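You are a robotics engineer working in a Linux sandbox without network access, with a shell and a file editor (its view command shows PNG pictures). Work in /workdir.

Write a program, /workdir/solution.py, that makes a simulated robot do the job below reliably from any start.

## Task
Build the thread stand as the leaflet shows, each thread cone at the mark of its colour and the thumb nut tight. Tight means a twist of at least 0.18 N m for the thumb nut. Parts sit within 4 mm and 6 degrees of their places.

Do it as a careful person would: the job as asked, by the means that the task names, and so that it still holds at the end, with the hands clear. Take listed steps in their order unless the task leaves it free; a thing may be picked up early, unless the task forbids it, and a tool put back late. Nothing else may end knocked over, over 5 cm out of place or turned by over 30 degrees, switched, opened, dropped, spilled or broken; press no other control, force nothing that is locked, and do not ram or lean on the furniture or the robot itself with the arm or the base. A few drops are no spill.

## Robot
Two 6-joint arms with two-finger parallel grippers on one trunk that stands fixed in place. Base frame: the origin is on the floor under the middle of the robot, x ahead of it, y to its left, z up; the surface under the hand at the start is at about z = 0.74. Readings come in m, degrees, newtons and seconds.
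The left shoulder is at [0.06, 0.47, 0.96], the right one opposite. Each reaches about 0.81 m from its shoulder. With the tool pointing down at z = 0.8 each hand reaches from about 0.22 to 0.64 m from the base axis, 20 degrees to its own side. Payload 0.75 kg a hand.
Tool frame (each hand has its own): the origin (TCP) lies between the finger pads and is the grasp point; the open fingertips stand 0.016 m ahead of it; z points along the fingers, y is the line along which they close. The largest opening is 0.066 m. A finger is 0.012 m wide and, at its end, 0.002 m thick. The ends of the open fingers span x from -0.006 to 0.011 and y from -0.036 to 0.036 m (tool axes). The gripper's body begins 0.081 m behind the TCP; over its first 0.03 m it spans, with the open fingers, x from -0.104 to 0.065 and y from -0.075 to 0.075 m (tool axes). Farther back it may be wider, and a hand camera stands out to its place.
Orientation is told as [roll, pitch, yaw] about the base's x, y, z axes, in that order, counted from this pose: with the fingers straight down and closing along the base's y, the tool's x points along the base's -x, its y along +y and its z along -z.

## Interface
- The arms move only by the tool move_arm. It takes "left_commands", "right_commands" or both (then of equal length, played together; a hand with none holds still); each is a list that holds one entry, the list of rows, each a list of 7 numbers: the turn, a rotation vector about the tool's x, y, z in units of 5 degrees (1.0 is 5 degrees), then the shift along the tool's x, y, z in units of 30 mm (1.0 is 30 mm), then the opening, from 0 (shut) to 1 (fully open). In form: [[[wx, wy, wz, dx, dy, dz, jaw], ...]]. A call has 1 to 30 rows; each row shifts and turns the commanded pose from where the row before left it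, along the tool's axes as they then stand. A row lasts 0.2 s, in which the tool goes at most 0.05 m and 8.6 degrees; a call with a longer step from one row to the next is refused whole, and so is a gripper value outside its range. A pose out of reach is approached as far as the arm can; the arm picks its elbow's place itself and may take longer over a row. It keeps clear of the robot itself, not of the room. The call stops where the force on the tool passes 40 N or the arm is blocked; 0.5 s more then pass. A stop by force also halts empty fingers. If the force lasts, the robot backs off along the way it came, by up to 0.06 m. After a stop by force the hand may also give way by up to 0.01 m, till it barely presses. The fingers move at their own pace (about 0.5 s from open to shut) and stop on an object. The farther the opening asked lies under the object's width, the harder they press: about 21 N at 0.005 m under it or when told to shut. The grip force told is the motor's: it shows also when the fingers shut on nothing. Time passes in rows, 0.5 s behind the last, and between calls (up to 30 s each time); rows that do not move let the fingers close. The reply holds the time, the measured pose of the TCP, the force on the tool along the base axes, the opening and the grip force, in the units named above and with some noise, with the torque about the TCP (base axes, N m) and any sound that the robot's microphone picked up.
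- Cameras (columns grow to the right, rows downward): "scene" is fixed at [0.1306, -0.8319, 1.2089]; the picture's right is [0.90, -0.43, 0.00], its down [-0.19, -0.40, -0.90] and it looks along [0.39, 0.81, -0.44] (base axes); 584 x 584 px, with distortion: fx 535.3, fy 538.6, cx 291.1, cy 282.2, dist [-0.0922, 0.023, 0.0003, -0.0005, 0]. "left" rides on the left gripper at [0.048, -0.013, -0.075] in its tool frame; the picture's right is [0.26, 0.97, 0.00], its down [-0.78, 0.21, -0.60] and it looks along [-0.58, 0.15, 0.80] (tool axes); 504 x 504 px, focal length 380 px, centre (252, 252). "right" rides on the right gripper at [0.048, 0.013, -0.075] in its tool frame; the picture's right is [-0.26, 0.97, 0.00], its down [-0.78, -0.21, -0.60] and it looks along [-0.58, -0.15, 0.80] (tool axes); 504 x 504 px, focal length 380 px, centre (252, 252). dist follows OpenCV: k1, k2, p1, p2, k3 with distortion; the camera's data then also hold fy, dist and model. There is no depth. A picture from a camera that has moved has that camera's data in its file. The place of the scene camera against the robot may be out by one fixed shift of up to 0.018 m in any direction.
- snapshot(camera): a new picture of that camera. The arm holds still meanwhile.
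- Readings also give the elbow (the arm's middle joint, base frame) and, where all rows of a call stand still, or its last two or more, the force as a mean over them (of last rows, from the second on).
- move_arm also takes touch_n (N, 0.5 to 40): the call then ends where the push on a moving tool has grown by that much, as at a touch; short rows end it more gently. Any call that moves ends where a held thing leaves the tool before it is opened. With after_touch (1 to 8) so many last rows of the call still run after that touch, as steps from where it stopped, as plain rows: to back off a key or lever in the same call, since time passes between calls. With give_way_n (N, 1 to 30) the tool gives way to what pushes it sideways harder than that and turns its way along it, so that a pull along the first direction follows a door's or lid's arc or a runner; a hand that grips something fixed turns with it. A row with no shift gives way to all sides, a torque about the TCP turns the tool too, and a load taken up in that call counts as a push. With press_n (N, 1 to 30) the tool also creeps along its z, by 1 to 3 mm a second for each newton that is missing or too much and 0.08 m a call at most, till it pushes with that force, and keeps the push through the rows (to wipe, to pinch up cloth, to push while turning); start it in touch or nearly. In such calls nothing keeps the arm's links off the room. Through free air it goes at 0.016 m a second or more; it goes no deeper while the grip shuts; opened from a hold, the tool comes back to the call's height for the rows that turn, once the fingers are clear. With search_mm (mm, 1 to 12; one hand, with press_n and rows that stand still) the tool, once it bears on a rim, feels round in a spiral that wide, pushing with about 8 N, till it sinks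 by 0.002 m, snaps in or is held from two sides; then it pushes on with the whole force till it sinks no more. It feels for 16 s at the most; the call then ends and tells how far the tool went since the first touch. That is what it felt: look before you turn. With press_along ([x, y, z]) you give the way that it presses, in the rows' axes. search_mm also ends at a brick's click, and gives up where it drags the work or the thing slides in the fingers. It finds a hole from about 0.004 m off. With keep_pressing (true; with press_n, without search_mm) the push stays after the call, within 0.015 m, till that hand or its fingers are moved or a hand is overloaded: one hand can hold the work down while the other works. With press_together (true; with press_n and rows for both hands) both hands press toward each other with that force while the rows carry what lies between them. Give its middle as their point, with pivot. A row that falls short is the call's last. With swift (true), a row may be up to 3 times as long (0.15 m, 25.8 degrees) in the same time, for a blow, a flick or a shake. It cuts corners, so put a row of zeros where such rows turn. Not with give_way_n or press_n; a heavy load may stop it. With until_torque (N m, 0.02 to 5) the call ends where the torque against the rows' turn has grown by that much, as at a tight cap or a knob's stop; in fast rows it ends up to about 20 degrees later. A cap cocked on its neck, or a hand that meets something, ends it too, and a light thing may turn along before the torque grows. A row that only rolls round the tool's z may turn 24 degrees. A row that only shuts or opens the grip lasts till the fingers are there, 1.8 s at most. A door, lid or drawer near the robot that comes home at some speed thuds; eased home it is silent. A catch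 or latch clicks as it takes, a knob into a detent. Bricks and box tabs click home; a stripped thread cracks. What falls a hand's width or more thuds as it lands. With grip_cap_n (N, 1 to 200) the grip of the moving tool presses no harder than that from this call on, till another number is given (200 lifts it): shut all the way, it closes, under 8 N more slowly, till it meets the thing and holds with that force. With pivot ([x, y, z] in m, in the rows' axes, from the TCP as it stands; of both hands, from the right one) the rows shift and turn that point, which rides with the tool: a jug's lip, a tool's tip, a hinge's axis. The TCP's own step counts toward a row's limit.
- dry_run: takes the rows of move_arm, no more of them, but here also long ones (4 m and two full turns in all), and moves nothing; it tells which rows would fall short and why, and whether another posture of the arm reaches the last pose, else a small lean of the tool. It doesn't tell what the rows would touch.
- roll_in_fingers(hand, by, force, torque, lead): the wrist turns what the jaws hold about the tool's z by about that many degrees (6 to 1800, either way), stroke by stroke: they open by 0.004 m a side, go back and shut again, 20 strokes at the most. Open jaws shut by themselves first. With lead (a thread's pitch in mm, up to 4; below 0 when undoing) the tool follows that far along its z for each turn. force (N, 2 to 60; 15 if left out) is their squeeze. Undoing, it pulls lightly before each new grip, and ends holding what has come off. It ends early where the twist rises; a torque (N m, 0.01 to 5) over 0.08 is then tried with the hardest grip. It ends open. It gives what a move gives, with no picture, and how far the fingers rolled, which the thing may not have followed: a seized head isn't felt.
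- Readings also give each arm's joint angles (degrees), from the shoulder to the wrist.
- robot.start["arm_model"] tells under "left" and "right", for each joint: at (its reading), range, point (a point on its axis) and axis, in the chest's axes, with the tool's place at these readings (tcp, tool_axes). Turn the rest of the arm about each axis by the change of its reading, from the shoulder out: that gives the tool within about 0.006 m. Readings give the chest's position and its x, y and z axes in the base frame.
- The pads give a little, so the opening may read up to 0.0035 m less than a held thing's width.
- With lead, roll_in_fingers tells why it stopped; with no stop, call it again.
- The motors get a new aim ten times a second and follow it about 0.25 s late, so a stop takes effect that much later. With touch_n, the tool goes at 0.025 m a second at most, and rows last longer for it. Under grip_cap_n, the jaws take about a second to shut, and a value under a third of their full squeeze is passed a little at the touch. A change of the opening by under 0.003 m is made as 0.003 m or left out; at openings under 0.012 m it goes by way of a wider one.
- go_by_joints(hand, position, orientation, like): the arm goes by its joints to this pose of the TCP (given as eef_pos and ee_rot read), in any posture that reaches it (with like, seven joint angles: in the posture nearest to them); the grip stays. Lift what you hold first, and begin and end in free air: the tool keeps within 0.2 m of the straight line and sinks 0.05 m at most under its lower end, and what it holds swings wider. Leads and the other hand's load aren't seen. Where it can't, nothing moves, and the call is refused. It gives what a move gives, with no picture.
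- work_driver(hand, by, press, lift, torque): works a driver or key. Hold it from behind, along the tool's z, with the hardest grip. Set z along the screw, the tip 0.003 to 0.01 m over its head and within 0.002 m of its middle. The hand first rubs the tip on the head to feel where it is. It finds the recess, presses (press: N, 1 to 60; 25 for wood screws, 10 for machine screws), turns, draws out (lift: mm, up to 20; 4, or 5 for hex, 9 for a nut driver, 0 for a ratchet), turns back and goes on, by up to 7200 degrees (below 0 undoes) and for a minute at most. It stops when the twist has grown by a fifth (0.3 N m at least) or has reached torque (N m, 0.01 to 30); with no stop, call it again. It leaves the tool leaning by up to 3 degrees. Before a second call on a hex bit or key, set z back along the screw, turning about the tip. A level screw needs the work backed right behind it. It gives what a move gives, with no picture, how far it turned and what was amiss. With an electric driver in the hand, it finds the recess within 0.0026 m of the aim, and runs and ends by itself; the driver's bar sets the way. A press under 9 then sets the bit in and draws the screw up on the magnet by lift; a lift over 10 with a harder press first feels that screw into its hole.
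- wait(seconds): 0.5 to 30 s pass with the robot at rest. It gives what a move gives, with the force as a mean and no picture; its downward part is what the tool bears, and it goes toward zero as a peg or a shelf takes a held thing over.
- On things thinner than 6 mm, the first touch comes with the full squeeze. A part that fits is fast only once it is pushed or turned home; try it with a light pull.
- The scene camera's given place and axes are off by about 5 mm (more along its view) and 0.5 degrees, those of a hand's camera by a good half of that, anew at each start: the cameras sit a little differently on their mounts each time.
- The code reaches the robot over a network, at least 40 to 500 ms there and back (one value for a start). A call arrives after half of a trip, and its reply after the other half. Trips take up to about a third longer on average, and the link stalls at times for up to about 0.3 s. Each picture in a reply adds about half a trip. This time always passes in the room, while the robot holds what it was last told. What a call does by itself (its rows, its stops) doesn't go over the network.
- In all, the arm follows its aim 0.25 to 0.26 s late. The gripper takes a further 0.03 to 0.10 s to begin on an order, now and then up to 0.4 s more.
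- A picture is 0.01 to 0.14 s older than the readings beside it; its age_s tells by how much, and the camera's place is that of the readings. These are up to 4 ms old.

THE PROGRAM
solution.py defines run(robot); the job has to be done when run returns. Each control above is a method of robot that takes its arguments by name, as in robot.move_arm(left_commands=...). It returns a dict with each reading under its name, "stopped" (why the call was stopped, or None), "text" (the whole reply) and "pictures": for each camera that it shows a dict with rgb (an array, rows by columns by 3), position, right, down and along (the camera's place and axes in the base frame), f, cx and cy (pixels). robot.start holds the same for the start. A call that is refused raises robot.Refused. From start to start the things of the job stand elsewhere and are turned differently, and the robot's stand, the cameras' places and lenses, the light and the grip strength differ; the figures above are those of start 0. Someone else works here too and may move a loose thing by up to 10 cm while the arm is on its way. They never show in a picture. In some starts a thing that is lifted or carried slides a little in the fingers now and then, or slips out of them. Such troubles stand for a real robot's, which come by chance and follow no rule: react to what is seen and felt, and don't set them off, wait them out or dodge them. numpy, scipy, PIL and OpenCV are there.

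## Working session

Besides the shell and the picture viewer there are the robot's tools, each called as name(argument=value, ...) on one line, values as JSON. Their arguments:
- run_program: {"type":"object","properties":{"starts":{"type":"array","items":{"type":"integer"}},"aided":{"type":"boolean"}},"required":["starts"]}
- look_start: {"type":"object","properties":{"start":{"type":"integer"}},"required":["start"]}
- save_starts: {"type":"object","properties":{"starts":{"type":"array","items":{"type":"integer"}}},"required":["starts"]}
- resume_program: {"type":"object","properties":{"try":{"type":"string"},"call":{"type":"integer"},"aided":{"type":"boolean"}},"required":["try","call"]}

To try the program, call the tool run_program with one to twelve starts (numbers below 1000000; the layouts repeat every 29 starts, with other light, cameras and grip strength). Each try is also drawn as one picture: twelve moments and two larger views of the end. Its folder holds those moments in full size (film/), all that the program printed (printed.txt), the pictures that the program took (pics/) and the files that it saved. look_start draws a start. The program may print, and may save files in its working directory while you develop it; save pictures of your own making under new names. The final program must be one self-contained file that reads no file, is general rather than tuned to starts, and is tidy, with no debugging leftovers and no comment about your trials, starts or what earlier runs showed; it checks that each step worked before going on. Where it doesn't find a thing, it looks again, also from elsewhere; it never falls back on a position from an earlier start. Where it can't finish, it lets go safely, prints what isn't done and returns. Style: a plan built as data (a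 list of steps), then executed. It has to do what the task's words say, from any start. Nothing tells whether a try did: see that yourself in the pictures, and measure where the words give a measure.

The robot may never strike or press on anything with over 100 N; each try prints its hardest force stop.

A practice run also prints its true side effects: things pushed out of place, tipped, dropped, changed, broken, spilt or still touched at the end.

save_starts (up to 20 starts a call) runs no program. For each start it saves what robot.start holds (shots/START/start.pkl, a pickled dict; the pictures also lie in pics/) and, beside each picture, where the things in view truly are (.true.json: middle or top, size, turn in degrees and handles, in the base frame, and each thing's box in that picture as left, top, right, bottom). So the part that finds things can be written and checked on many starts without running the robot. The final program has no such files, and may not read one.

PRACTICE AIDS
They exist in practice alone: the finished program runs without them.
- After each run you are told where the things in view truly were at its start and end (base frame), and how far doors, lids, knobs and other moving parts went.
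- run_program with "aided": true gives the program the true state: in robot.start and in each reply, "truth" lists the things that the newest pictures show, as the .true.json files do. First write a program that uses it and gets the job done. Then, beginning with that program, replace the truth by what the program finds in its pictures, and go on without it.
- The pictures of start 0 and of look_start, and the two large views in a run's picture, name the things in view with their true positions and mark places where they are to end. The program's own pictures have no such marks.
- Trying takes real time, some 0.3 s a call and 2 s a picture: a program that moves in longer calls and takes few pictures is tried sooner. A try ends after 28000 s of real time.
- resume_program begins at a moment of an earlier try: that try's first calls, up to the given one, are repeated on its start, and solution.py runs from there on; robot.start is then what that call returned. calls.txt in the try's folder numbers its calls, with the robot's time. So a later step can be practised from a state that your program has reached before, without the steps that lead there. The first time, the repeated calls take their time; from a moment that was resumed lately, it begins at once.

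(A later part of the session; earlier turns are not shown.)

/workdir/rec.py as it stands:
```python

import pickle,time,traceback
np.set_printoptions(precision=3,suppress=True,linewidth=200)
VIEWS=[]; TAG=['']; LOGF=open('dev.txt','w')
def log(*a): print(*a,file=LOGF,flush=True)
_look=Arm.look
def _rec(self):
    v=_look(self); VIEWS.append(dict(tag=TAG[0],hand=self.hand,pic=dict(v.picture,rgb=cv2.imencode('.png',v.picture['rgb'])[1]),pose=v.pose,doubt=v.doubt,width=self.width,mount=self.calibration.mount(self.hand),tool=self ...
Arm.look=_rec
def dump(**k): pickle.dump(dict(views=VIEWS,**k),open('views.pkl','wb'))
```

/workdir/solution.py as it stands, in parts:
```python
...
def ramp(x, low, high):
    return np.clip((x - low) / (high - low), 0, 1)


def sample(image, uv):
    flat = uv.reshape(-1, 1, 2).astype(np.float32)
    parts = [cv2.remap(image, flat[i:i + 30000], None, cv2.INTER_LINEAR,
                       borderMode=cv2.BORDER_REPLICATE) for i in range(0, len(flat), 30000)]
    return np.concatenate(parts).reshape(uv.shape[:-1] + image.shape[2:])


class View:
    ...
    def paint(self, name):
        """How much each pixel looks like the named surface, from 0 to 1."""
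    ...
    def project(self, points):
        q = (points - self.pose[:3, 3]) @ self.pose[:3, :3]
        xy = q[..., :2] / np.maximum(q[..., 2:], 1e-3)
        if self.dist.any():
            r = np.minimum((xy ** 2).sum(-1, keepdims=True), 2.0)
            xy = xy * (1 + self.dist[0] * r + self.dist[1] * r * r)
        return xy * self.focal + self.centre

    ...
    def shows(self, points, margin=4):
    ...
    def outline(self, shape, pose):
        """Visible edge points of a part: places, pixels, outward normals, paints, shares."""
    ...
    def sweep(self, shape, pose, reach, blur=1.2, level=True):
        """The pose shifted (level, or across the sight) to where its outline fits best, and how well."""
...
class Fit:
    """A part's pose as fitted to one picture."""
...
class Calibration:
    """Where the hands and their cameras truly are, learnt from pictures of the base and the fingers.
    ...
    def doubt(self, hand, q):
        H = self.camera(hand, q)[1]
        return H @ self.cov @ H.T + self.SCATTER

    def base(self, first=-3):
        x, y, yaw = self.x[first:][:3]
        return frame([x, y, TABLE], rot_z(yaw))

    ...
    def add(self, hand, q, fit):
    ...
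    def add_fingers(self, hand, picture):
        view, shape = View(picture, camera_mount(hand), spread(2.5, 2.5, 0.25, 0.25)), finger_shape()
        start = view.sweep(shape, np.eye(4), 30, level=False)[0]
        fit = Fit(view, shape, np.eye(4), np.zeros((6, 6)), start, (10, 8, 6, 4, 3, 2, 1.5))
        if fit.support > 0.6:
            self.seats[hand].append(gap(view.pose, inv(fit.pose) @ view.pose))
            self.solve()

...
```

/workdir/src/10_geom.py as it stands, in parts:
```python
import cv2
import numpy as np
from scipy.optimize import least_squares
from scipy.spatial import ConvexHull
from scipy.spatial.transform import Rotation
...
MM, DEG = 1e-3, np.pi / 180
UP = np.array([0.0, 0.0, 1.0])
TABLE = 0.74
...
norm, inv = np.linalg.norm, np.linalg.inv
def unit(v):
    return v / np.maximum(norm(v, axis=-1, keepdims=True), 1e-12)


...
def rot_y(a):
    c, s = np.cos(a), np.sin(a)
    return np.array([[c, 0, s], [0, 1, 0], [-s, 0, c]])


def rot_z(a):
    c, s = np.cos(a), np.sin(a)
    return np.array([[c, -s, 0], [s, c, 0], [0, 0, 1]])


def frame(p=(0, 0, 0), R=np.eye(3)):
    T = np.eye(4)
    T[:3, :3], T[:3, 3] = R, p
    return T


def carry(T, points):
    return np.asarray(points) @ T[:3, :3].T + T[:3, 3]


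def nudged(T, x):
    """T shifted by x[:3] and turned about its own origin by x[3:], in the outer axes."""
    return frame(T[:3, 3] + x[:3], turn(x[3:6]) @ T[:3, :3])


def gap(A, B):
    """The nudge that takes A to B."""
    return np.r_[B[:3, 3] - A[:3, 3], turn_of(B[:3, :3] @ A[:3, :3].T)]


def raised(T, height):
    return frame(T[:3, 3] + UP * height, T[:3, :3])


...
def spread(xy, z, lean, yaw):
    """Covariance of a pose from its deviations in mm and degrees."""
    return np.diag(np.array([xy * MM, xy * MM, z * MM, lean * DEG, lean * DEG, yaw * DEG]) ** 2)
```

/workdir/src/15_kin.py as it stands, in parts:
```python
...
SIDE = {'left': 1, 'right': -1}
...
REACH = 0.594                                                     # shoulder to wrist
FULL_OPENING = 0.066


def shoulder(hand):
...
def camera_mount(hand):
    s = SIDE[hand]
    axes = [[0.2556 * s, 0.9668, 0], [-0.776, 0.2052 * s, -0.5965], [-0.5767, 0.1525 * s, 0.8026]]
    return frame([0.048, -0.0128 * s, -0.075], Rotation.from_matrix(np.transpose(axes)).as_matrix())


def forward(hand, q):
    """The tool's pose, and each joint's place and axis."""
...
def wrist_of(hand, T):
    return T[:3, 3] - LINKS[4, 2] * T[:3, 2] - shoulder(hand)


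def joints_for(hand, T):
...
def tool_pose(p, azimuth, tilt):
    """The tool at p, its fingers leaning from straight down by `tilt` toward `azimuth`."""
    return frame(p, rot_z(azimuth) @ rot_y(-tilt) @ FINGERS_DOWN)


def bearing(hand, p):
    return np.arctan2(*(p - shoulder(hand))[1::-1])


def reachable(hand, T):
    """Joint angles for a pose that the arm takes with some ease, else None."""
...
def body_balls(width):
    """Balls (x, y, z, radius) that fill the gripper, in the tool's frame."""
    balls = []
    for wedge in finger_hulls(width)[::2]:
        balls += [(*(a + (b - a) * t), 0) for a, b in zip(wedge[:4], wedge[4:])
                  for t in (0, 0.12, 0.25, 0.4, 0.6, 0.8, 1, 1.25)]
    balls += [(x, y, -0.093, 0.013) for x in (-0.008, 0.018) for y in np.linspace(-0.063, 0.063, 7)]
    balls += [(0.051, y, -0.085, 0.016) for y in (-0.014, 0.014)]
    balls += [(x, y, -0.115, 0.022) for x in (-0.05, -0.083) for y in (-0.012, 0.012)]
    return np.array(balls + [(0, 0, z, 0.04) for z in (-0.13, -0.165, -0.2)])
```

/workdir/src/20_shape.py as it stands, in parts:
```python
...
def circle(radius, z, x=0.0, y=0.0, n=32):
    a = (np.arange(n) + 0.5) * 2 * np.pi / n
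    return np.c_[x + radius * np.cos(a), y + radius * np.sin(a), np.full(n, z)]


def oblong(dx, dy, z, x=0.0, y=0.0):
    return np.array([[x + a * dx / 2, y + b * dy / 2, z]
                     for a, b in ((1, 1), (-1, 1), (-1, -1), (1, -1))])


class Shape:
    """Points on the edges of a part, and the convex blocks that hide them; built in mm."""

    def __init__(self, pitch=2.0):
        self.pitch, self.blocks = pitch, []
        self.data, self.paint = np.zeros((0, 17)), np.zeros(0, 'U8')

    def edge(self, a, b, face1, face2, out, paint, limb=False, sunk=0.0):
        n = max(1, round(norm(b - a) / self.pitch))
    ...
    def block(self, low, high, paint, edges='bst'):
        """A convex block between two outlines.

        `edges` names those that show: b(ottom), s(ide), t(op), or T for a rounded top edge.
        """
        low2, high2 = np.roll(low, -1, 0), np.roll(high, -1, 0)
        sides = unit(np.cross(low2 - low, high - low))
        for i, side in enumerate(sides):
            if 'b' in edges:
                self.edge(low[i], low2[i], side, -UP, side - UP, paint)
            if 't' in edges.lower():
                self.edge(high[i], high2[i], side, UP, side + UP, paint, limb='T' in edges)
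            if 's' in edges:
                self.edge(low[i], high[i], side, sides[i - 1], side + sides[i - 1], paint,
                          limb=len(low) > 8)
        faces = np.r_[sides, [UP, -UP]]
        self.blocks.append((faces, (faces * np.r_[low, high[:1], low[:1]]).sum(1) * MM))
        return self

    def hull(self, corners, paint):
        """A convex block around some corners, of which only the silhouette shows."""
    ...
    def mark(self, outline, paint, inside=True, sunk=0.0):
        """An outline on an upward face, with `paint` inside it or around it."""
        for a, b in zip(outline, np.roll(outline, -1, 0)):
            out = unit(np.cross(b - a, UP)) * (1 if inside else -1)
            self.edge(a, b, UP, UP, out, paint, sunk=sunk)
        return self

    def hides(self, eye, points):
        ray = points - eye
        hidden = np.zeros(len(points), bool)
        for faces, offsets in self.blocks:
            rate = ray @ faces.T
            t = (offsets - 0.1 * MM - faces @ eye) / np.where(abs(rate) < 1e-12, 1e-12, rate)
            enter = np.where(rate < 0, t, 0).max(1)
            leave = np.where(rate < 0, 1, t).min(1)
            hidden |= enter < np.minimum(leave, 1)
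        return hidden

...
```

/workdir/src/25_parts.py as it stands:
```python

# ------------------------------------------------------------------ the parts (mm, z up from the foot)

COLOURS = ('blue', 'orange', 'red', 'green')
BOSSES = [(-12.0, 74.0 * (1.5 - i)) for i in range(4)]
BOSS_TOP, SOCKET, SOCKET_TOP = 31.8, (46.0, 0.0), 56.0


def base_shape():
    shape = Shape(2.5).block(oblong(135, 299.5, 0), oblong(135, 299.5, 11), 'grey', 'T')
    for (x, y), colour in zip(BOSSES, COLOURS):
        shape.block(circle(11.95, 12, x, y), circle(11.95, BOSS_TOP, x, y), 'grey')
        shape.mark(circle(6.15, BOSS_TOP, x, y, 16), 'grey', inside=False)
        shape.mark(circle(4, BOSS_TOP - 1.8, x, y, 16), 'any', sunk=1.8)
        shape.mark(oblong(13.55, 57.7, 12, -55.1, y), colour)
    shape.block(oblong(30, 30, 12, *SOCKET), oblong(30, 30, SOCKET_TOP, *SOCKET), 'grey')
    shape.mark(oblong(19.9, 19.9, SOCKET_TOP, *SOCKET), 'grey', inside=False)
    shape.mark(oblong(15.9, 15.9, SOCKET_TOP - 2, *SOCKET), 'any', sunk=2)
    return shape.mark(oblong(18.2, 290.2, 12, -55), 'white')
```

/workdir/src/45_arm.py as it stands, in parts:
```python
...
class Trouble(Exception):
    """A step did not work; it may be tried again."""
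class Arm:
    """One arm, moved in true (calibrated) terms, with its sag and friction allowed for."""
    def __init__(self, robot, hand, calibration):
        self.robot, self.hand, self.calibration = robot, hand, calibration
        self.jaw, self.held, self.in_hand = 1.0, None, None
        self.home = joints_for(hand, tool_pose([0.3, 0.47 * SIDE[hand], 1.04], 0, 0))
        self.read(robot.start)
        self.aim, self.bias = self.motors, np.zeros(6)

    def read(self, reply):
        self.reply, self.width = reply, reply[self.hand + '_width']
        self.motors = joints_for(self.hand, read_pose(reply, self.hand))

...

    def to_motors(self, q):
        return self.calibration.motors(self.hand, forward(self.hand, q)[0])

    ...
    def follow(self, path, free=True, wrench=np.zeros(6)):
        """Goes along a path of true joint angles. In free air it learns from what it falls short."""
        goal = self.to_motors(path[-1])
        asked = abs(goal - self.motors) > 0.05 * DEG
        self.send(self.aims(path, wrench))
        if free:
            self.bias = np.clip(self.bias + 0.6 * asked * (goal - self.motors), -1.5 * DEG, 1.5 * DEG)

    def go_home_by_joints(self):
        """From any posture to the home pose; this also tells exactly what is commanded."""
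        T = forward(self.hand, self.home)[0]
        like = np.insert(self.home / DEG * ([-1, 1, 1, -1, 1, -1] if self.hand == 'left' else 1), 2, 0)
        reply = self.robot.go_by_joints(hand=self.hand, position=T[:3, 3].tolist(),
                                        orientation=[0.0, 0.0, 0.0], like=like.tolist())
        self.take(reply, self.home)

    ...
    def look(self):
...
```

```bash
cd /workdir
python - <<'EOF'
s=open('src/20_shape.py').read()
s=s.replace("self.pitch, self.blocks = pitch, []","self.pitch, self.blocks, self.solids = pitch, [], []")
s=s.replace("""high[:1], low[:1]]).sum(1) * MM))
""","""high[:1], low[:1]]).sum(1) * MM))
        least, most = np.r_[low, high].min(0) * MM, np.r_[low, high].max(0) * MM
        self.solids.append(Solid(frame((least + most) / 2), (most - least) / 2, len(low) > 8))
""")
s=s.replace("class Shape:",'''Solid = namedtuple('Solid', 'pose half round')


def box(least, most):
    least, most = np.array(least), np.array(most)
    return Solid(frame((least + most) / 2), (most - least) / 2, False)


def clearance(balls, solids):
    """For each ball (x, y, z, radius), the room between it and the nearest box or cylinder."""
    room = np.full(len(balls), 0.1)
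    least, most = balls[:, :3].min(0) - 0.1, balls[:, :3].max(0) + 0.1
    for pose, half, round_ in solids:
        extent = abs(pose[:3, :3]) @ half
        if (pose[:3, 3] + extent > least).all() and (pose[:3, 3] - extent < most).all():
            p = abs((balls[:, :3] - pose[:3, 3]) @ pose[:3, :3])
            d = np.c_[np.hypot(p[:, 0], p[:, 1]), p[:, 2]] - half[1:] if round_ else p - half
            room = np.minimum(room, norm(np.maximum(d, 0), axis=1) + np.minimum(d.max(1), 0) - balls[:, 3])
    return room


class Shape:''')
s=s.replace("    def hides(self, eye",'''    def solids_at(self, pose):
        return [Solid(pose @ s.pose, s.half, s.round) for s in self.solids]

    def balls(self, radius=2 * MM):
        """Small balls over the part's edges, to test it against other things."""
        points = self.data[:, :3]
        points = points[np.unique(np.round(points / (9 * MM)), axis=0, return_index=True)[1]]
        return np.c_[points, np.full(len(points), radius)]

    def hides(self, eye''')
open('src/20_shape.py','w').write(s)
s=open('src/10_geom.py').read()
s=s.replace("import cv2\n","from collections import namedtuple\nfrom dataclasses import dataclass\n\nimport cv2\n").replace("from scipy.optimize import least_squares\n","")
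s=s.replace("def nudged(",'''def carry_balls(T, balls):
    return np.c_[carry(T, balls[:, :3]), balls[:, 3]]


def nudged(''')
open('src/10_geom.py','w').write(s)
s=open('src/15_kin.py').read()
s=s.replace("t), 0) for a, b","t), 0.002 + 0.003 * t) for a, b").replace("-0.093, 0.013)","-0.093, 0.017)").replace("-0.085, 0.016)","-0.085, 0.02)").replace("-0.115, 0.022)","-0.115, 0.028)").replace("(0, 0, z, 0.04)","(0, 0, z, 0.045)")
s=s.replace('"""Balls (x, y, z, radius) that fill the gripper, in','"""Balls (x, y, z, radius) that fill the gripper with a little to spare, in')
s+='''
def arm_balls(hand, q, tool_balls):
    T, places, _ = forward(hand, q)
    forearm = places[4] + np.linspace(0.15, 1, 6)[:, None] * (places[2] - places[4])
    return np.r_[carry_balls(T, tool_balls), np.c_[forearm, np.full(6, 0.045)]]

'''
open('src/15_kin.py','w').write(s)
s=open('src/25_parts.py').read()
s=s.replace("for (x, y), colour in zip(BOSSES, COLOURS):","for x, y in BOSSES:").replace("-55.1, y), colour)","-55.1, y), 'white', inside=False)")
s+='''
def rack_shape():
    shape = Shape(3).block(oblong(44, 235, 0), oblong(44, 235, 30), 'wood', 't')
    for y, radius in zip(RACK_HOLES, (5.3, 5.3, 5.3, 5.3, 9.65, 12.7)):
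        shape.mark(circle(radius, 30, 0, y, 16), 'wood', inside=False)
    return shape


def leaflet_shape():
    return Shape(6).block(oblong(3, 395, 0), oblong(3, 395, 300), 'white')


def pin_shape():
    shape = Shape(1.5).block(circle(4, 1, n=16), circle(4, 99, n=16), 'any', 'bsT')
    return shape


def plate_shape():
    shape = Shape().block(circle(28, 0.2), circle(28, 8), 'black', 'bsT')
    return shape.mark(circle(25.55, 9), 'grey').mark(circle(7, 9, n=16), 'grey', inside=False)


def holder_shape():
    shape = Shape().block(circle(12, 0), circle(14, 14), 'white', 'bs')
    return shape.block(circle(14, 14), circle(9.5, 38), 'white', 'st').mark(circle(6, 38, n=16), 'white', False)


def cone_shape(colour):
    shape = Shape(3).block(circle(22, 0), circle(22, 6), 'any', '')
    shape.block(circle(25, 6), circle(18, 98), colour, 'bsT')
    return shape.block(circle(11, 98), circle(11, 110), 'white', 'st').mark(circle(9, 110), 'white', False)


def lower_mast_shape():
    shape = Shape(1.5).block(oblong(15.5, 15.5, 0), oblong(15.5, 15.5, 95), 'any', 'bs')
    shape.block(oblong(21, 21, 95), oblong(21, 21, 135), 'black')
    return shape.mark(oblong(12, 12, 133.2), 'black', sunk=1.8)


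def upper_mast_shape():
    shape = Shape(1.5).block(oblong(11.5, 11.5, 0), oblong(11.5, 11.5, 93), 'any', 'bs')
    shape.block(oblong(20, 20, 93), oblong(20, 20, 97), 'black')
    shape.block(oblong(11.5, 11.5, 97), oblong(11.5, 11.5, 119), 'any', 'bsT')
    return shape.block(circle(2.9, 119, n=16), circle(2.9, 132, n=16), 'any', 'sT')


def guide_shape():
    shape = Shape(3).block(oblong(14, 250, 0, -58), oblong(14, 250, 6, -58), 'white', 'bsT')
    shape.block(oblong(39, 12, 0, -31.5), oblong(39, 12, 6, -31.5), 'white', 'bT')
    shape.block(oblong(24, 24, 0), oblong(24, 24, 22), 'white').mark(oblong(13, 13, 22), 'white', False)
    for _, y in BOSSES:
        shape.mark(circle(5, 6, -58, y, 12), 'white', inside=False)
    return shape


def nut_shape():
    shape = Shape(1.5).block(circle(15.2, 6), circle(15.2, 16), 'black', 'bsT')
    return shape.mark(circle(3.5, 17, n=16), 'black', inside=False)


@dataclass
class Kind:
    name: str
    shape: Shape
    paint: str
    spot: tuple              # a point that shows this paint
    count: int = 1
    turns: int = 0           # how many turns about its axis look alike; 0 for a round part


KINDS = {kind.name: kind for kind in [
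    Kind('base', base_shape(), 'grey', (12, 0, 12), turns=1),
    Kind('leaflet', leaflet_shape(), 'white', (0, 0, 100), turns=1),
    Kind('rack', rack_shape(), 'wood', (0, 0, 30), turns=1),
    Kind('pin', pin_shape(), 'grey', (0, 0, 99), count=4),
    Kind('plate', plate_shape(), 'grey', (0, 0, 9), count=4),
    Kind('holder', holder_shape(), 'white', (0, 0, 18), count=4),
    *[Kind(colour + ' cone', cone_shape(colour), colour, (0, 0, 45)) for colour in COLOURS],
    Kind('lower mast', lower_mast_shape(), 'black', (0, 0, 118), turns=4),
    Kind('upper mast', upper_mast_shape(), 'black', (0, 0, 95), turns=4),
    Kind('guide arm', guide_shape(), 'white', (-58, 0, 6), turns=1),
    Kind('thumb nut', nut_shape(), 'black', (0, 0, 12)),
]}

'''
s=s.replace("BOSS_TOP, SOCKET, SOCKET_TOP = 31.8, (46.0, 0.0), 56.0\n","BOSS_TOP, SOCKET, SOCKET_TOP = 31.8, (46.0, 0.0), 56.0\nRACK_HOLES = 97.5 - np.array([0, 35, 70, 105, 145, 190])\nLEAFLET_LEAN = 28 * DEG\n")
open('src/25_parts.py','w').write(s)
EOF
cat > src/50_world.py <<'EOF'

# ------------------------------------------------------------------ the table, and ways through it

@dataclass(eq=False)
class Thing:
    kind: Kind
    pose: np.ndarray
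    state: str = 'loose'     # 'loose', 'racked', 'held', 'mounted' or 'scenery'

    @property
    def place(self):
        return self.pose[:3, 3]

    def solids(self):
        return self.kind.shape.solids_at(self.pose)


class World:
    """What stands where, and collision-free ways for the arms."""

    def __init__(self):
        self.things, self.table = [], None

    def all(self, name, *states):
        return [t for t in self.things if t.kind.name == name and (not states or t.state in states)]

    def one(self, name):
        return self.all(name)[0]

    def solids(self, skip=()):
        solids = [box((-1, -1, 0), (1.5, 1, TABLE - 1.2 * MM)), box((-0.5, -0.8, 0), (0.195, 0.8, 0.825))]
        if self.table is None:
            return solids + [box((0, -1, 0), (1, 1, 0.89)), box((0.52, -0.25, 0), (1, 0.36, 1.02)),
                             box((0, 0.59, 0), (1, 1, 2)), box((0.72, -1, 0), (1, 1, 2))]
        (_, _), (back, left) = self.table
        solids += [box((back, -1, 0), (2, 1, 2)), box((-1, left, 0), (2, 2, 2))]
        return solids + [s for t in self.things if t.state != 'held' and t not in skip for s in t.solids()]

    def on_table(self, points, margin=0.0):
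        least, most = self.table
        return ((points[..., :2] > least + margin) & (points[..., :2] < most - margin)).all(-1)

    def room(self, hand, path, balls, skip=()):
        """The least clearance of the arm at each point of a path."""
        every = np.concatenate([arm_balls(hand, q, balls) for q in path])
        return clearance(every, self.solids(skip)).reshape(len(path), -1).min(1)

    def route(self, arm, goal):
        """A path from where the arm is to the joint angles `goal`, slow where room is scarce."""
        hand, balls, start = arm.hand, arm.balls(), arm.q
        ends = [forward(hand, q)[0] for q in (start, goal)]

        def rise(T, height):
            """The way straight up from T, drawing in where the reach runs out."""
            way = []
            for dz in np.arange(height - T[2, 3], 0.004, -0.02)[::-1]:
                up = raised(T, dz)
                w = wrist_of(hand, up)
                up[:2, 3] -= unit(w[:2]) * max(0, norm(w[:2]) - np.sqrt(REACH ** 2 - w[2] ** 2))
                way.append(joints_for(hand, up))
            return way

        lowest, best = min(T[2, 3] for T in ends), None
        for height, via in [(h, []) for h in (0, lowest + 0.03, 0.9, 0.94, 0.98, 1.02, 1.06, 1.11, 1.16)] + \
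                           [(h, [arm.home]) for h in (1.0, 1.06, 1.14)]:
            corners = [start, *rise(ends[0], height), *via, *rise(ends[1], height)[::-1], goal]
            path = [a + (b - a) * t for a, b in zip(corners, corners[1:])
                    for t in np.linspace(0, 1, int(abs(b - a) @ JOINT_LEVERS / 0.012) + 2)[1:]]
            path = [start] + path
            room = self.room(hand, path, balls)
            way = np.r_[0, np.cumsum(abs(np.diff(path, axis=0)) @ JOINT_LEVERS)]
            need = np.minimum(0.02, np.minimum(room[0] - MM + 0.04 * way, room[-1] - MM + 0.04 * (way[-1] - way)))
            spare = (room - need).min() - (min(q[4] for q in path) < 9 * DEG)
            if best is None or spare > best[0] and room.min() >= best[1].min() - MM:
                best = spare, room, way, path
            if spare >= 0:
                break
        spare, room, way, path = best
        if spare < -0.5 or room.min() < min(0, room[0], room[-1]) - 2 * MM:
            raise Trouble(f'no free way for the {hand} arm')
        rows = np.r_[0, np.cumsum(np.diff(way) / np.clip(room[1:], 0.012, 0.05))]
        ticks = np.linspace(0, rows[-1], int(rows[-1]) + 2)[1:]
        return list(np.transpose([np.interp(ticks, rows, joint) for joint in np.transpose(path)])) + [goal]

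    def go(self, arm, pose):
        arm.follow(self.route(arm, joints_for(arm.hand, pose)))

    def go_home(self, arm):
        if abs(arm.q - arm.home).max() > 5 * DEG:
            arm.follow(self.route(arm, arm.home))

    def screens(self, skip=()):
        return [(t.kind.shape, t.pose) for t in self.things if t not in skip]

    def viewpoints(self, arm, target, distance, rng, steep=65 * DEG, skip=(), count=150):
        """Free poses of the tool from which its camera sees a point, the most fitting first."""
        hand, mount, found = arm.hand, camera_mount(arm.hand), []
        for _ in range(count):
            swing, tilt = rng.uniform(-60, 60) * DEG, rng.uniform(-30, 45) * DEG
            far = distance * rng.uniform(0.9, 1.5)
            T = tool_pose(target, bearing(hand, target) + swing, tilt)
            sight = T[:3, :3] @ mount[:3, :3] @ unit(np.array([0, -0.27, 1]))
            T[:3, 3] -= T[:3, :3] @ mount[:3, 3] + sight * far
            q = reachable(hand, T)
            if q is not None:
                cost = 2 * abs(np.arcsin(-sight[2]) - steep) + 2 * far / distance + 0.3 * abs(swing)
                found.append((cost + rng.uniform(0, 0.5), T, q))
        balls = arm.balls(FULL_OPENING)
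        for _, T, q in sorted(found, key=lambda item: item[0]):
            eye = (T @ mount)[:3, 3]
            if self.room(hand, [q], balls)[0] > 0.015 and not any(
                    shape.hides(carry(inv(pose), eye), carry(inv(pose), target[None]))[0]
                    for shape, pose in self.screens(skip)):
                yield T

EOF
python - <<'EOF'
s=open('src/15_kin.py').read()
s=s.replace("FULL_OPENING = 0.066\n","FULL_OPENING = 0.066\nJOINT_LEVERS = np.array([0.5, 0.3, 0.25, 0.2, 0.2, 0.25])         # metres of way counted for a radian\n")
open('src/15_kin.py','w').write(s)
s=open('src/45_arm.py').read()
s=s.replace("    def to_motors(",'''    def balls(self, width=None):
        """The gripper and what it holds, as balls in the tool's frame."""
        balls = body_balls(max(self.width, self.jaw * FULL_OPENING) if width is None or self.held else width)
        return np.r_[balls, carry_balls(self.in_hand, self.held.kind.shape.balls())] if self.held else balls

    def to_motors(''')
s=s.replace("0.47 * SIDE[hand], 1.04]","0.45 * SIDE[hand], 1.05]")
open('src/45_arm.py','w').write(s)
EOF
cat > src/60_find.py <<'EOF'

# ------------------------------------------------------------------ finding things

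ON_TABLE = spread(10, 1.0, 0.3, 8)


def locate(view, shape, guess, cov=ON_TABLE, reach=12, level=True):
    """Fits a part that is expected within `reach` pixels of a guess."""
    return Fit(view, shape, guess, cov, view.sweep(shape, guess, reach, level=level)[0])


def fit_base(view, guess, reach=40):
    """Fits the base in a picture whose camera may still be off by some degrees."""
    shape, eye, axis, best = KINDS['base'].shape, view.pose[:3, 3], view.pose[:3, 2], None
    for depth, roll in [(d, r) for d in (0, -0.012, 0.012) for r in (0, -3, 3)]:
        start = nudged(frame(eye), np.r_[axis * depth, axis * roll * DEG]) @ frame(-eye) @ guess
        start = view.sweep(shape, start, reach, 2, level=False)[0]
        fit = Fit(view, shape, guess, spread(30, 1, 0.1, 8), start, (8, 6, 5, 4, 3, 2, 1.5, 1.2, 1.2))
        if best is None or fit.support > best.support:
            best = fit
        if best.support > 0.82:
            break
    return best


def search_base(view):
    shape = KINDS['base'].shape
    grid = np.array([(x, y, TABLE) for x in np.arange(0.28, 0.7, 0.06) for y in np.arange(-0.2, 0.33, 0.06)])
    grid = grid[view.shows(grid + 12 * MM * UP, 30)]
    found = [view.sweep(shape, frame(p, rot_z(yaw * DEG)), 40, 2.5) for p in grid for yaw in range(-15, 16, 6)]
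    found = [item for item in found if view.outline(shape, item[0])[4].sum() > 120]
    fits = [fit_base(view, pose, 12) for pose, _ in sorted(found, key=lambda item: -item[1])[:4]]
    return max(fits, key=lambda fit: fit.support, default=None)


def table_outline(views):
    """The corners of the rectangle in which the pictures show wood."""
    xs, ys = np.arange(0.1, 1.0, 0.004), np.arange(-0.75, 0.85, 0.004)
    grid = np.stack([*np.meshgrid(xs, ys, indexing='ij'), np.full((len(xs), len(ys)), TABLE)], -1).reshape(-1, 3)
    votes, seen = np.zeros(len(grid)), np.zeros(len(grid))
    for view in views:
        shown = view.shows(grid) & (unit(view.pose[:3, 3] - grid)[:, 2] > 0.4)
        votes += shown * (sample(view.paint('wood') * ramp(view.light, -0.75, -0.5), view.project(grid)) - 0.45)
        seen += shown
    wood = (votes / np.maximum(seen, 1)).reshape(len(xs), len(ys))

    def best_run(values, profile):
        total = np.cumsum(profile)
        end = np.argmax(total - np.minimum.accumulate(total))
        return values[np.argmin(total[:end + 1])] + 0.002, values[end] + 0.002

    front, back = best_run(xs, wood[:, (abs(ys) > 0.2) & (abs(ys) < 0.5)].sum(1))
    right, left = best_run(ys, wood[(xs > front) & (xs < back)].sum(0) + 0.1 * (abs(ys) < 0.3) * len(xs))
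    return np.array([front, right]), np.array([back, left])

EOF
cat > e10.py <<'EOF'
def calibrate(world,arms,cal,rng):
    for h,a in arms.items():
        done=0
        for k in range(14):
            if done==7: break
            B=cal.base() if cal.sightings else frame([.47,.07,TABLE])
            C=[T for y in (-.06,0,.06) for T,_ in zip(world.viewpoints(a,carry(B,[-.02,y,.02]),.26,rng,rng.uniform(35,85)*DEG),range(15 if cal.sightings else 1))]
            T=max(C,key=lambda T:np.linalg.slogdet(cal.doubt(h,joints_for(h,T))+4*cal.SCATTER)[1]) if cal.sightings else C[1]
            world.go(a,T); TAG[0]='cal'; v=a.look(); cal.add_fingers(h,v.picture); t0=time.time()
            f=fit_base(v,cal.base(),55) if cal.sightings else None
            if f is None or f.support<.75: f=search_base(v)
            log(h,k,len(C),f and (round(f.support,2),round(f.count),gap(B,f.pose)/[MM,MM,MM,DEG,DEG,DEG]),len(cal.x),'lag',gap(T,a.pose)[:3]/MM,round(time.time()-t0,1))
            if f and f.support>.75: cal.add(h,a.motors,f); done+=1
        log(cal.x[cal.SPAN[h]]/([DEG]*6+[MM]*3+[DEG]*2+[MM]*3+[DEG]*3),cal.base()[:2,3]); world.go_home(a)
def run(robot):
    cal=Calibration(); arms={h:Arm(robot,h,cal) for h in SIDE}; rng=np.random.default_rng(0); world=World()
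    TR=robot.start['truth']
    try:
      for a in arms.values(): a.go_home_by_joints()
      calibrate(world,arms,cal,rng); V=[]
      for h,a in arms.items():
        for x,y in ((.3,.42),(.3,.12),(.52,.25),(.68,.3),(.6,.48)):
            T=next(world.viewpoints(a,np.array([x,y*SIDE[h]+.04,TABLE]),.33,rng,70*DEG),None)
            if T is None: log('no view',x,y); continue
            world.go(a,T); TAG[0]='survey'; V.append(a.look())
        world.go_home(a)
      TAG[0]='scene'; sc=robot.snapshot(camera='scene'); TR=sc['truth']
      world.table=table_outline(V); log(world.table); B=cal.base()
      for t in TR:
        n=t['name'].replace('thread stand ','').replace('spool ','').replace('cone holder','holder').replace('thread ','')
        world.things.append(Thing(KINDS[n],frame([*t['centre'][:2],t['foot_top_z'][0]],rot_z((t['yaw']+90)*DEG))))
      world.things.append(Thing(KINDS['leaflet'],frame([B[0,3]+.085,B[1,3]-.02,TABLE],rot_y(LEAFLET_LEAN))))
      sol=world.solids; world.solids=lambda skip=(): sol(skip)+[box((0,.15,0),(1,1,.855)),box((.4,-1,0),(1,-.1,.885))]
      a=arms['left']
      for tag,t,d in (('holder',min(world.all('holder'),key=lambda t:t.place[0]).place+[0,0,.02],.19),('cone',world.one('red cone').place+[0,0,.06],.18),('guide',B[:3,3]-[.15,0,0],.22)):
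        for steep in (75,50,35,55):
            T=next(world.viewpoints(a,t,d,rng,steep*DEG,world.things[:-1]),None); world.go(a,T); TAG[0]=tag; a.look()
      world.go_home(a)
    except Exception: log(traceback.format_exc())
    dump(truth=TR,cal=cal.__dict__,scene=sc['pictures']['scene'])
EOF
cat src/*.py rec.py e10.py > solution.py; python -c "
import time;t=time.time();exec(open('solution.py').read());print(time.time()-t)"; rm dev.txt
```

```text
1.038778305053711
```

run_program(starts=[0,13,20,27], aided=true)

```text
start 0: the program ran to its end; ended at 262 s after 92 calls; force stops 0; side effects: none; picture: runs/013_start0/film.png
truly, at the start (base frame, m): thread stand base middle [0.404, 0.038, 0.768], turned -89.0 degrees; spool pin middle [0.5, -0.165, 0.796], turned -90.0 degrees; spool plate middle [0.313, -0.411, 0.744], turned 128.0 degrees; cone holder middle [0.342, 0.342, 0.759], turned -32.0 degrees; blue thread cone middle [0.432, 0.348, 0.795], turned -121.0 degrees; spool pin middle [0.5, -0.2, 0.796], turned -90.0 degrees; spool plate middle [0.336, -0.177, 0.744], turned -97.0 degrees; cone holder middle [0.276, 0.436, 0.759], turned -101.0 degrees; orange thread cone middle [0.668, 0.305, 0.795], turned 2.0 degrees; spool pin middle [0.5, -0.235, 0.796], turned -90.0 degrees; spool plate middle [0.328, -0.287, 0.744], turned 110.0 degrees; cone holder middle [0.501, 0.436, 0.759], turned 113.0 degrees; red thread cone middle [0.452, 0.25, 0.795], turned -112.0 degrees; spool pin middle [0.5, -0.27, 0.796], turned -90.0 degrees; spool plate middle [0.687, -0.333, 0.744], turned -16.0 degrees; cone holder middle [0.252, 0.374, 0.759], turned 54.0 degrees
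truly, at the end (base frame, m): thread stand base middle [0.404, 0.038, 0.768], turned -89.0 degrees; spool pin middle [0.5, -0.165, 0.796], turned -90.0 degrees; spool plate middle [0.313, -0.411, 0.744], turned 128.0 degrees; cone holder middle [0.342, 0.342, 0.759], turned -32.0 degrees; blue thread cone middle [0.432, 0.348, 0.795], turned -121.0 degrees; spool pin middle [0.5, -0.2, 0.796], turned -90.0 degrees; spool plate middle [0.336, -0.177, 0.744], turned -97.0 degrees; cone holder middle [0.276, 0.436, 0.759], turned -101.0 degrees; spool pin middle [0.5, -0.235, 0.796], turned -90.0 degrees; spool plate middle [0.328, -0.287, 0.744], turned 110.0 degrees; red thread cone middle [0.452, 0.25, 0.795], turned -112.0 degrees; spool pin middle [0.5, -0.27, 0.796], turned -90.0 degrees; spool plate middle [0.687, -0.333, 0.744], turned -16.0 degrees; cone holder middle [0.252, 0.374, 0.759], turned 54.0 degrees; green thread cone middle [0.6, 0.385, 0.795], turned -67.0 degrees; lower mast middle [0.5, -0.355, 0.813], turned -90.0 degrees

start 13: the program ran to its end; ended at 293 s after 95 calls; force stops 0; side effects: none; picture: runs/013_start13/film.png
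truly, at the start (base frame, m): thread stand base middle [0.55, 0.058, 0.768], turned -88.0 degrees; spool pin middle [0.596, -0.184, 0.796], turned -90.0 degrees; spool plate middle [0.391, -0.397, 0.744], turned -139.0 degrees; cone holder middle [0.427, 0.233, 0.759], turned 178.0 degrees; blue thread cone middle [0.593, 0.352, 0.795], turned 117.0 degrees; spool pin middle [0.596, -0.219, 0.796], turned -90.0 degrees; spool plate middle [0.338, -0.3, 0.744], turned -32.0 degrees; cone holder middle [0.51, 0.35, 0.759], turned -118.0 degrees; orange thread cone middle [0.712, 0.317, 0.795], turned -70.0 degrees; spool pin middle [0.596, -0.254, 0.796], turned -90.0 degrees; spool plate middle [0.398, -0.183, 0.744], turned -41.0 degrees; cone holder middle [0.745, 0.413, 0.759], turned -4.0 degrees; red thread cone middle [0.545, 0.267, 0.795], turned -173.0 degrees; spool pin middle [0.596, -0.289, 0.796], turned -90.0 degrees; spool plate middle [0.469, -0.308, 0.744], turned 77.0 degrees; cone holder middle [0.368, 0.256, 0.759], turned -156.0 degrees
truly, at the end (base frame, m): thread stand base middle [0.55, 0.058, 0.768], turned -88.0 degrees; spool pin middle [0.596, -0.184, 0.796], turned -90.0 degrees; spool plate middle [0.391, -0.397, 0.744], turned -139.0 degrees; cone holder middle [0.427, 0.233, 0.759], turned 178.0 degrees; blue thread cone middle [0.593, 0.352, 0.795], turned 117.0 degrees; spool pin middle [0.596, -0.219, 0.796], turned -90.0 degrees; spool plate middle [0.338, -0.3, 0.744], turned -32.0 degrees; cone holder middle [0.51, 0.35, 0.759], turned -118.0 degrees; orange thread cone middle [0.712, 0.317, 0.795], turned -70.0 degrees; spool pin middle [0.596, -0.254, 0.796], turned -90.0 degrees; spool plate middle [0.398, -0.183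, 0.744], turned -41.0 degrees; cone holder middle [0.745, 0.413, 0.759], turned -4.0 degrees; red thread cone middle [0.545, 0.267, 0.795], turned -173.0 degrees; cone holder middle [0.368, 0.256, 0.759], turned -156.0 degrees; green thread cone middle [0.566, 0.461, 0.795], turned 74.0 degrees; lower mast middle [0.596, -0.374, 0.813], turned -90.0 degrees

start 20: the program ran to its end; ended at 321 s after 95 calls; force stops 0; side effects: none; picture: runs/013_start20/film.png
truly, at the start (base frame, m): thread stand base middle [0.582, 0.089, 0.768], turned -94.0 degrees; spool pin middle [0.685, -0.153, 0.796], turned -89.0 degrees; spool plate middle [0.45, -0.378, 0.744], turned -11.0 degrees; cone holder middle [0.454, 0.318, 0.759], turned 96.0 degrees; blue thread cone middle [0.544, 0.405, 0.795], turned -95.0 degrees; spool pin middle [0.685, -0.188, 0.796], turned -89.0 degrees; spool plate middle [0.436, -0.243, 0.744], turned -57.0 degrees; cone holder middle [0.401, 0.274, 0.759], turned -11.0 degrees; orange thread cone middle [0.625, 0.362, 0.795], turned 85.0 degrees; spool pin middle [0.686, -0.223, 0.796], turned -89.0 degrees; spool plate middle [0.412, -0.136, 0.744], turned 61.0 degrees; cone holder middle [0.504, 0.305, 0.759], turned -71.0 degrees; red thread cone middle [0.576, 0.285, 0.795], turned -173.0 degrees; spool pin middle [0.687, -0.258, 0.796], turned -89.0 degrees; spool plate middle [0.531, -0.151, 0.744], turned -176.0 degrees; cone holder middle [0.398, 0.345, 0.759], turned -69.0 degrees
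truly, at the end (base frame, m): thread stand base middle [0.582, 0.089, 0.768], turned -94.0 degrees; spool pin middle [0.685, -0.153, 0.796], turned -89.0 degrees; spool plate middle [0.45, -0.378, 0.744], turned -11.0 degrees; cone holder middle [0.454, 0.318, 0.759], turned 96.0 degrees; blue thread cone middle [0.544, 0.405, 0.795], turned -95.0 degrees; spool pin middle [0.685, -0.188, 0.796], turned -89.0 degrees; spool plate middle [0.436, -0.243, 0.744], turned -57.0 degrees; cone holder middle [0.401, 0.274, 0.759], turned -11.0 degrees; orange thread cone middle [0.625, 0.362, 0.795], turned 85.0 degrees; spool pin middle [0.686, -0.223, 0.796], turned -89.0 degrees; spool plate middle [0.412, -0.136, 0.744], turned 61.0 degrees; cone holder middle [0.504, 0.305, 0.759], turned -71.0 degrees; red thread cone middle [0.576, 0.285, 0.795], turned -173.0 degrees; spool pin middle [0.687, -0.258, 0.796], turned -89.0 degrees; spool plate middle [0.531, -0.151, 0.744], turned -176.0 degrees; cone holder middle [0.398, 0.345, 0.759], turned -69.0 degrees

start 27: the program ran to its end; ended at 281 s after 90 calls; force stops 0; side effects: none; picture: runs/013_start27/film.png
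truly, at the start (base frame, m): thread stand base middle [0.495, 0.047, 0.768], turned -96.0 degrees; spool pin middle [0.557, -0.165, 0.796], turned -90.0 degrees; spool plate middle [0.356, -0.43, 0.744], turned -90.0 degrees; cone holder middle [0.424, 0.292, 0.759], turned -30.0 degrees; blue thread cone middle [0.361, 0.405, 0.795], turned -97.0 degrees; spool pin middle [0.558, -0.2, 0.796], turned -90.0 degrees; spool plate middle [0.446, -0.234, 0.744], turned -71.0 degrees; cone holder middle [0.498, 0.241, 0.759], turned 73.0 degrees; orange thread cone middle [0.578, 0.351, 0.795], turned -70.0 degrees; spool pin middle [0.558, -0.235, 0.796], turned -90.0 degrees; spool plate middle [0.646, -0.244, 0.744], turned 24.0 degrees; cone holder middle [0.272, 0.069, 0.759], turned 52.0 degrees; red thread cone middle [0.351, 0.244, 0.795], turned -93.0 degrees; spool pin middle [0.558, -0.27, 0.796], turned -90.0 degrees; spool plate middle [0.356, -0.212, 0.744], turned 111.0 degrees; cone holder middle [0.488, 0.492, 0.759], turned -115.0 degrees
truly, at the end (base frame, m): thread stand base middle [0.495, 0.047, 0.768], turned -96.0 degrees; spool pin middle [0.557, -0.165, 0.796], turned -90.0 degrees; spool plate middle [0.356, -0.43, 0.744], turned -90.0 degrees; cone holder middle [0.424, 0.292, 0.759], turned -30.0 degrees; blue thread cone middle [0.361, 0.405, 0.795], turned -97.0 degrees; spool pin middle [0.558, -0.2, 0.796], turned -90.0 degrees; spool plate middle [0.446, -0.234, 0.744], turned -71.0 degrees; cone holder middle [0.498, 0.241, 0.759], turned 73.0 degrees; orange thread cone middle [0.578, 0.351, 0.795], turned -70.0 degrees; spool pin middle [0.558, -0.235, 0.796], turned -90.0 degrees; spool plate middle [0.646, -0.244, 0.744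], turned 24.0 degrees; cone holder middle [0.272, 0.069, 0.759], turned 52.0 degrees; red thread cone middle [0.351, 0.244, 0.795], turned -93.0 degrees; spool pin middle [0.558, -0.27, 0.796], turned -90.0 degrees; spool plate middle [0.356, -0.212, 0.744], turned 111.0 degrees; cone holder middle [0.488, 0.492, 0.759], turned -115.0 degrees
```

```bash
cd /workdir; cat runs/013_start0/dev.txt; for s in 13 20 27; do grep -v "^[lr].* [1-9] " runs/013_start$s/dev.txt; done
```

```text
left 0 3 (0.95, 557, array([-72.255, -22.538,   2.421,   0.311,   2.442,   0.71 ])) 34 lag [-0.511 -0.224  1.472] 19.4
left 1 45 (0.97, 750, array([ 3.994, -0.59 ,  1.102,  0.636, -0.241,  0.188])) 37 lag [ 2.121  0.231 -1.395] 0.2
left 2 45 (0.95, 660, array([ 0.308, -0.166, -0.009, -0.003,  0.062, -0.031])) 37 lag [-1.38  -2.476  0.434] 0.3
left 3 45 (0.94, 633, array([-0.024, -0.026,  0.248, -0.046,  0.03 ,  0.01 ])) 37 lag [ 0.46  -0.838  2.277] 0.3
left 4 45 (0.98, 847, array([-0.583,  0.098, -0.337,  0.02 ,  0.001, -0.005])) 37 lag [1.527 1.69  0.97 ] 0.3
left 5 45 (0.98, 887, array([-0.077, -0.204,  0.163,  0.043, -0.019,  0.006])) 37 lag [ 1.694 -0.014  0.985] 0.2
left 6 45 (0.94, 700, array([ 0.08 ,  0.176, -0.085, -0.012,  0.031,  0.014])) 37 lag [-1.178 -0.728 -2.899] 0.3
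[ 0.489  0.129 -0.073  1.517 -2.433 -1.107  0.     0.    -0.134  0.199  0.046  1.114 -0.849 -0.19  -0.036  0.112 -0.042] [0.42  0.047]
right 0 45 (0.96, 759, array([-9.073,  3.195,  2.254,  0.996, -1.659,  0.862])) 37 lag [1.224 0.323 1.656] 0.3
right 1 45 (0.96, 531, array([-1.875,  0.233, -1.485, -0.149,  0.049,  0.254])) 37 lag [ 0.622  1.215 -1.307] 0.2
right 2 45 (0.96, 685, array([-0.487,  0.374, -0.583,  0.026,  0.19 , -0.019])) 37 lag [4.91  1.055 2.927] 0.3
right 3 45 (0.96, 724, array([-0.587, -0.005,  0.603,  0.056,  0.041,  0.038])) 37 lag [-0.764  1.199  0.339] 0.3
right 4 45 (0.96, 665, array([ 0.115, -0.248, -0.176, -0.034,  0.036,  0.03 ])) 37 lag [ 0.173  1.054 -0.343] 0.4
right 5 45 (0.95, 754, array([-0.061,  0.24 ,  0.199,  0.002,  0.073, -0.019])) 37 lag [ 1.886 -0.214  0.295] 0.2
right 6 45 (0.96, 769, array([-0.15 , -0.42 ,  0.016, -0.037, -0.044,  0.023])) 37 lag [-0.009 -0.256  1.01 ] 0.3
[-1.054  0.339  0.19   1.134  1.225  1.363  0.466  0.533  1.06   0.042 -0.273  0.949  1.553 -2.751  0.084  0.003  0.111] [0.407 0.036]
(array([ 0.198, -0.56 ]), array([0.742, 0.64 ]))
[-0.055  0.2    0.026 -2.685  0.881  2.727 -0.    -0.    -0.148 -0.065 -0.171 -0.17  -1.04   0.115 -0.18  -0.173  0.06 ] [0.541 0.049]
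right 0 38 (0.95, 616, array([20.809,  9.609, 24.183, -1.409, -4.226,  1.222])) 37 lag [2.183 0.535 1.815] 0.2
[-1.008 -0.382  0.139  3.974 -0.343 -1.087  0.021 -2.648  0.699  0.16   0.367 -1.436  1.073  4.729 -0.117  0.14   0.166] [0.549 0.061]
(array([ 0.294, -0.552]), array([0.846, 0.648]))
[ 0.12  -0.04  -0.267  3.164 -0.776 -4.62   0.     0.    -0.388  0.183  0.219 -3.041 -0.421  4.419 -0.151  0.171  0.135] [0.592 0.101]
right 0 16 (0.98, 780, array([-13.246,  -8.062,  -3.115,   2.191,   0.632,  -2.916])) 37 lag [ 1.545 -0.363  1.611] 0.3
[-0.118  0.062  0.235 -0.819  0.566 -2.078  0.256  1.48   0.892 -0.021 -0.088 -0.592 -0.966 -2.585  0.118 -0.069 -0.095] [0.582 0.086]
(array([ 0.338, -0.508]), array([0.894, 0.688]))
[-0.28  -0.074  0.207  1.173 -1.797  4.481 -0.    -0.     0.167  0.121 -0.017 -0.933 -3.708  1.077  0.245  0.091  0.033] [0.501 0.049]
right 0 41 (0.97, 693, array([-2.704,  6.463,  6.181,  0.441, -2.247,  0.176])) 40 lag [-0.814 -0.064  1.69 ] 0.3
[-0.921 -0.196 -0.389  1.102  2.265 -0.241  0.286 -0.407 -1.106  0.128  0.283 -2.59  -0.114  3.499 -0.185  0.015  0.212] [0.495 0.043]
(array([ 0.246, -0.56 ]), array([0.794, 0.64 ]))
```

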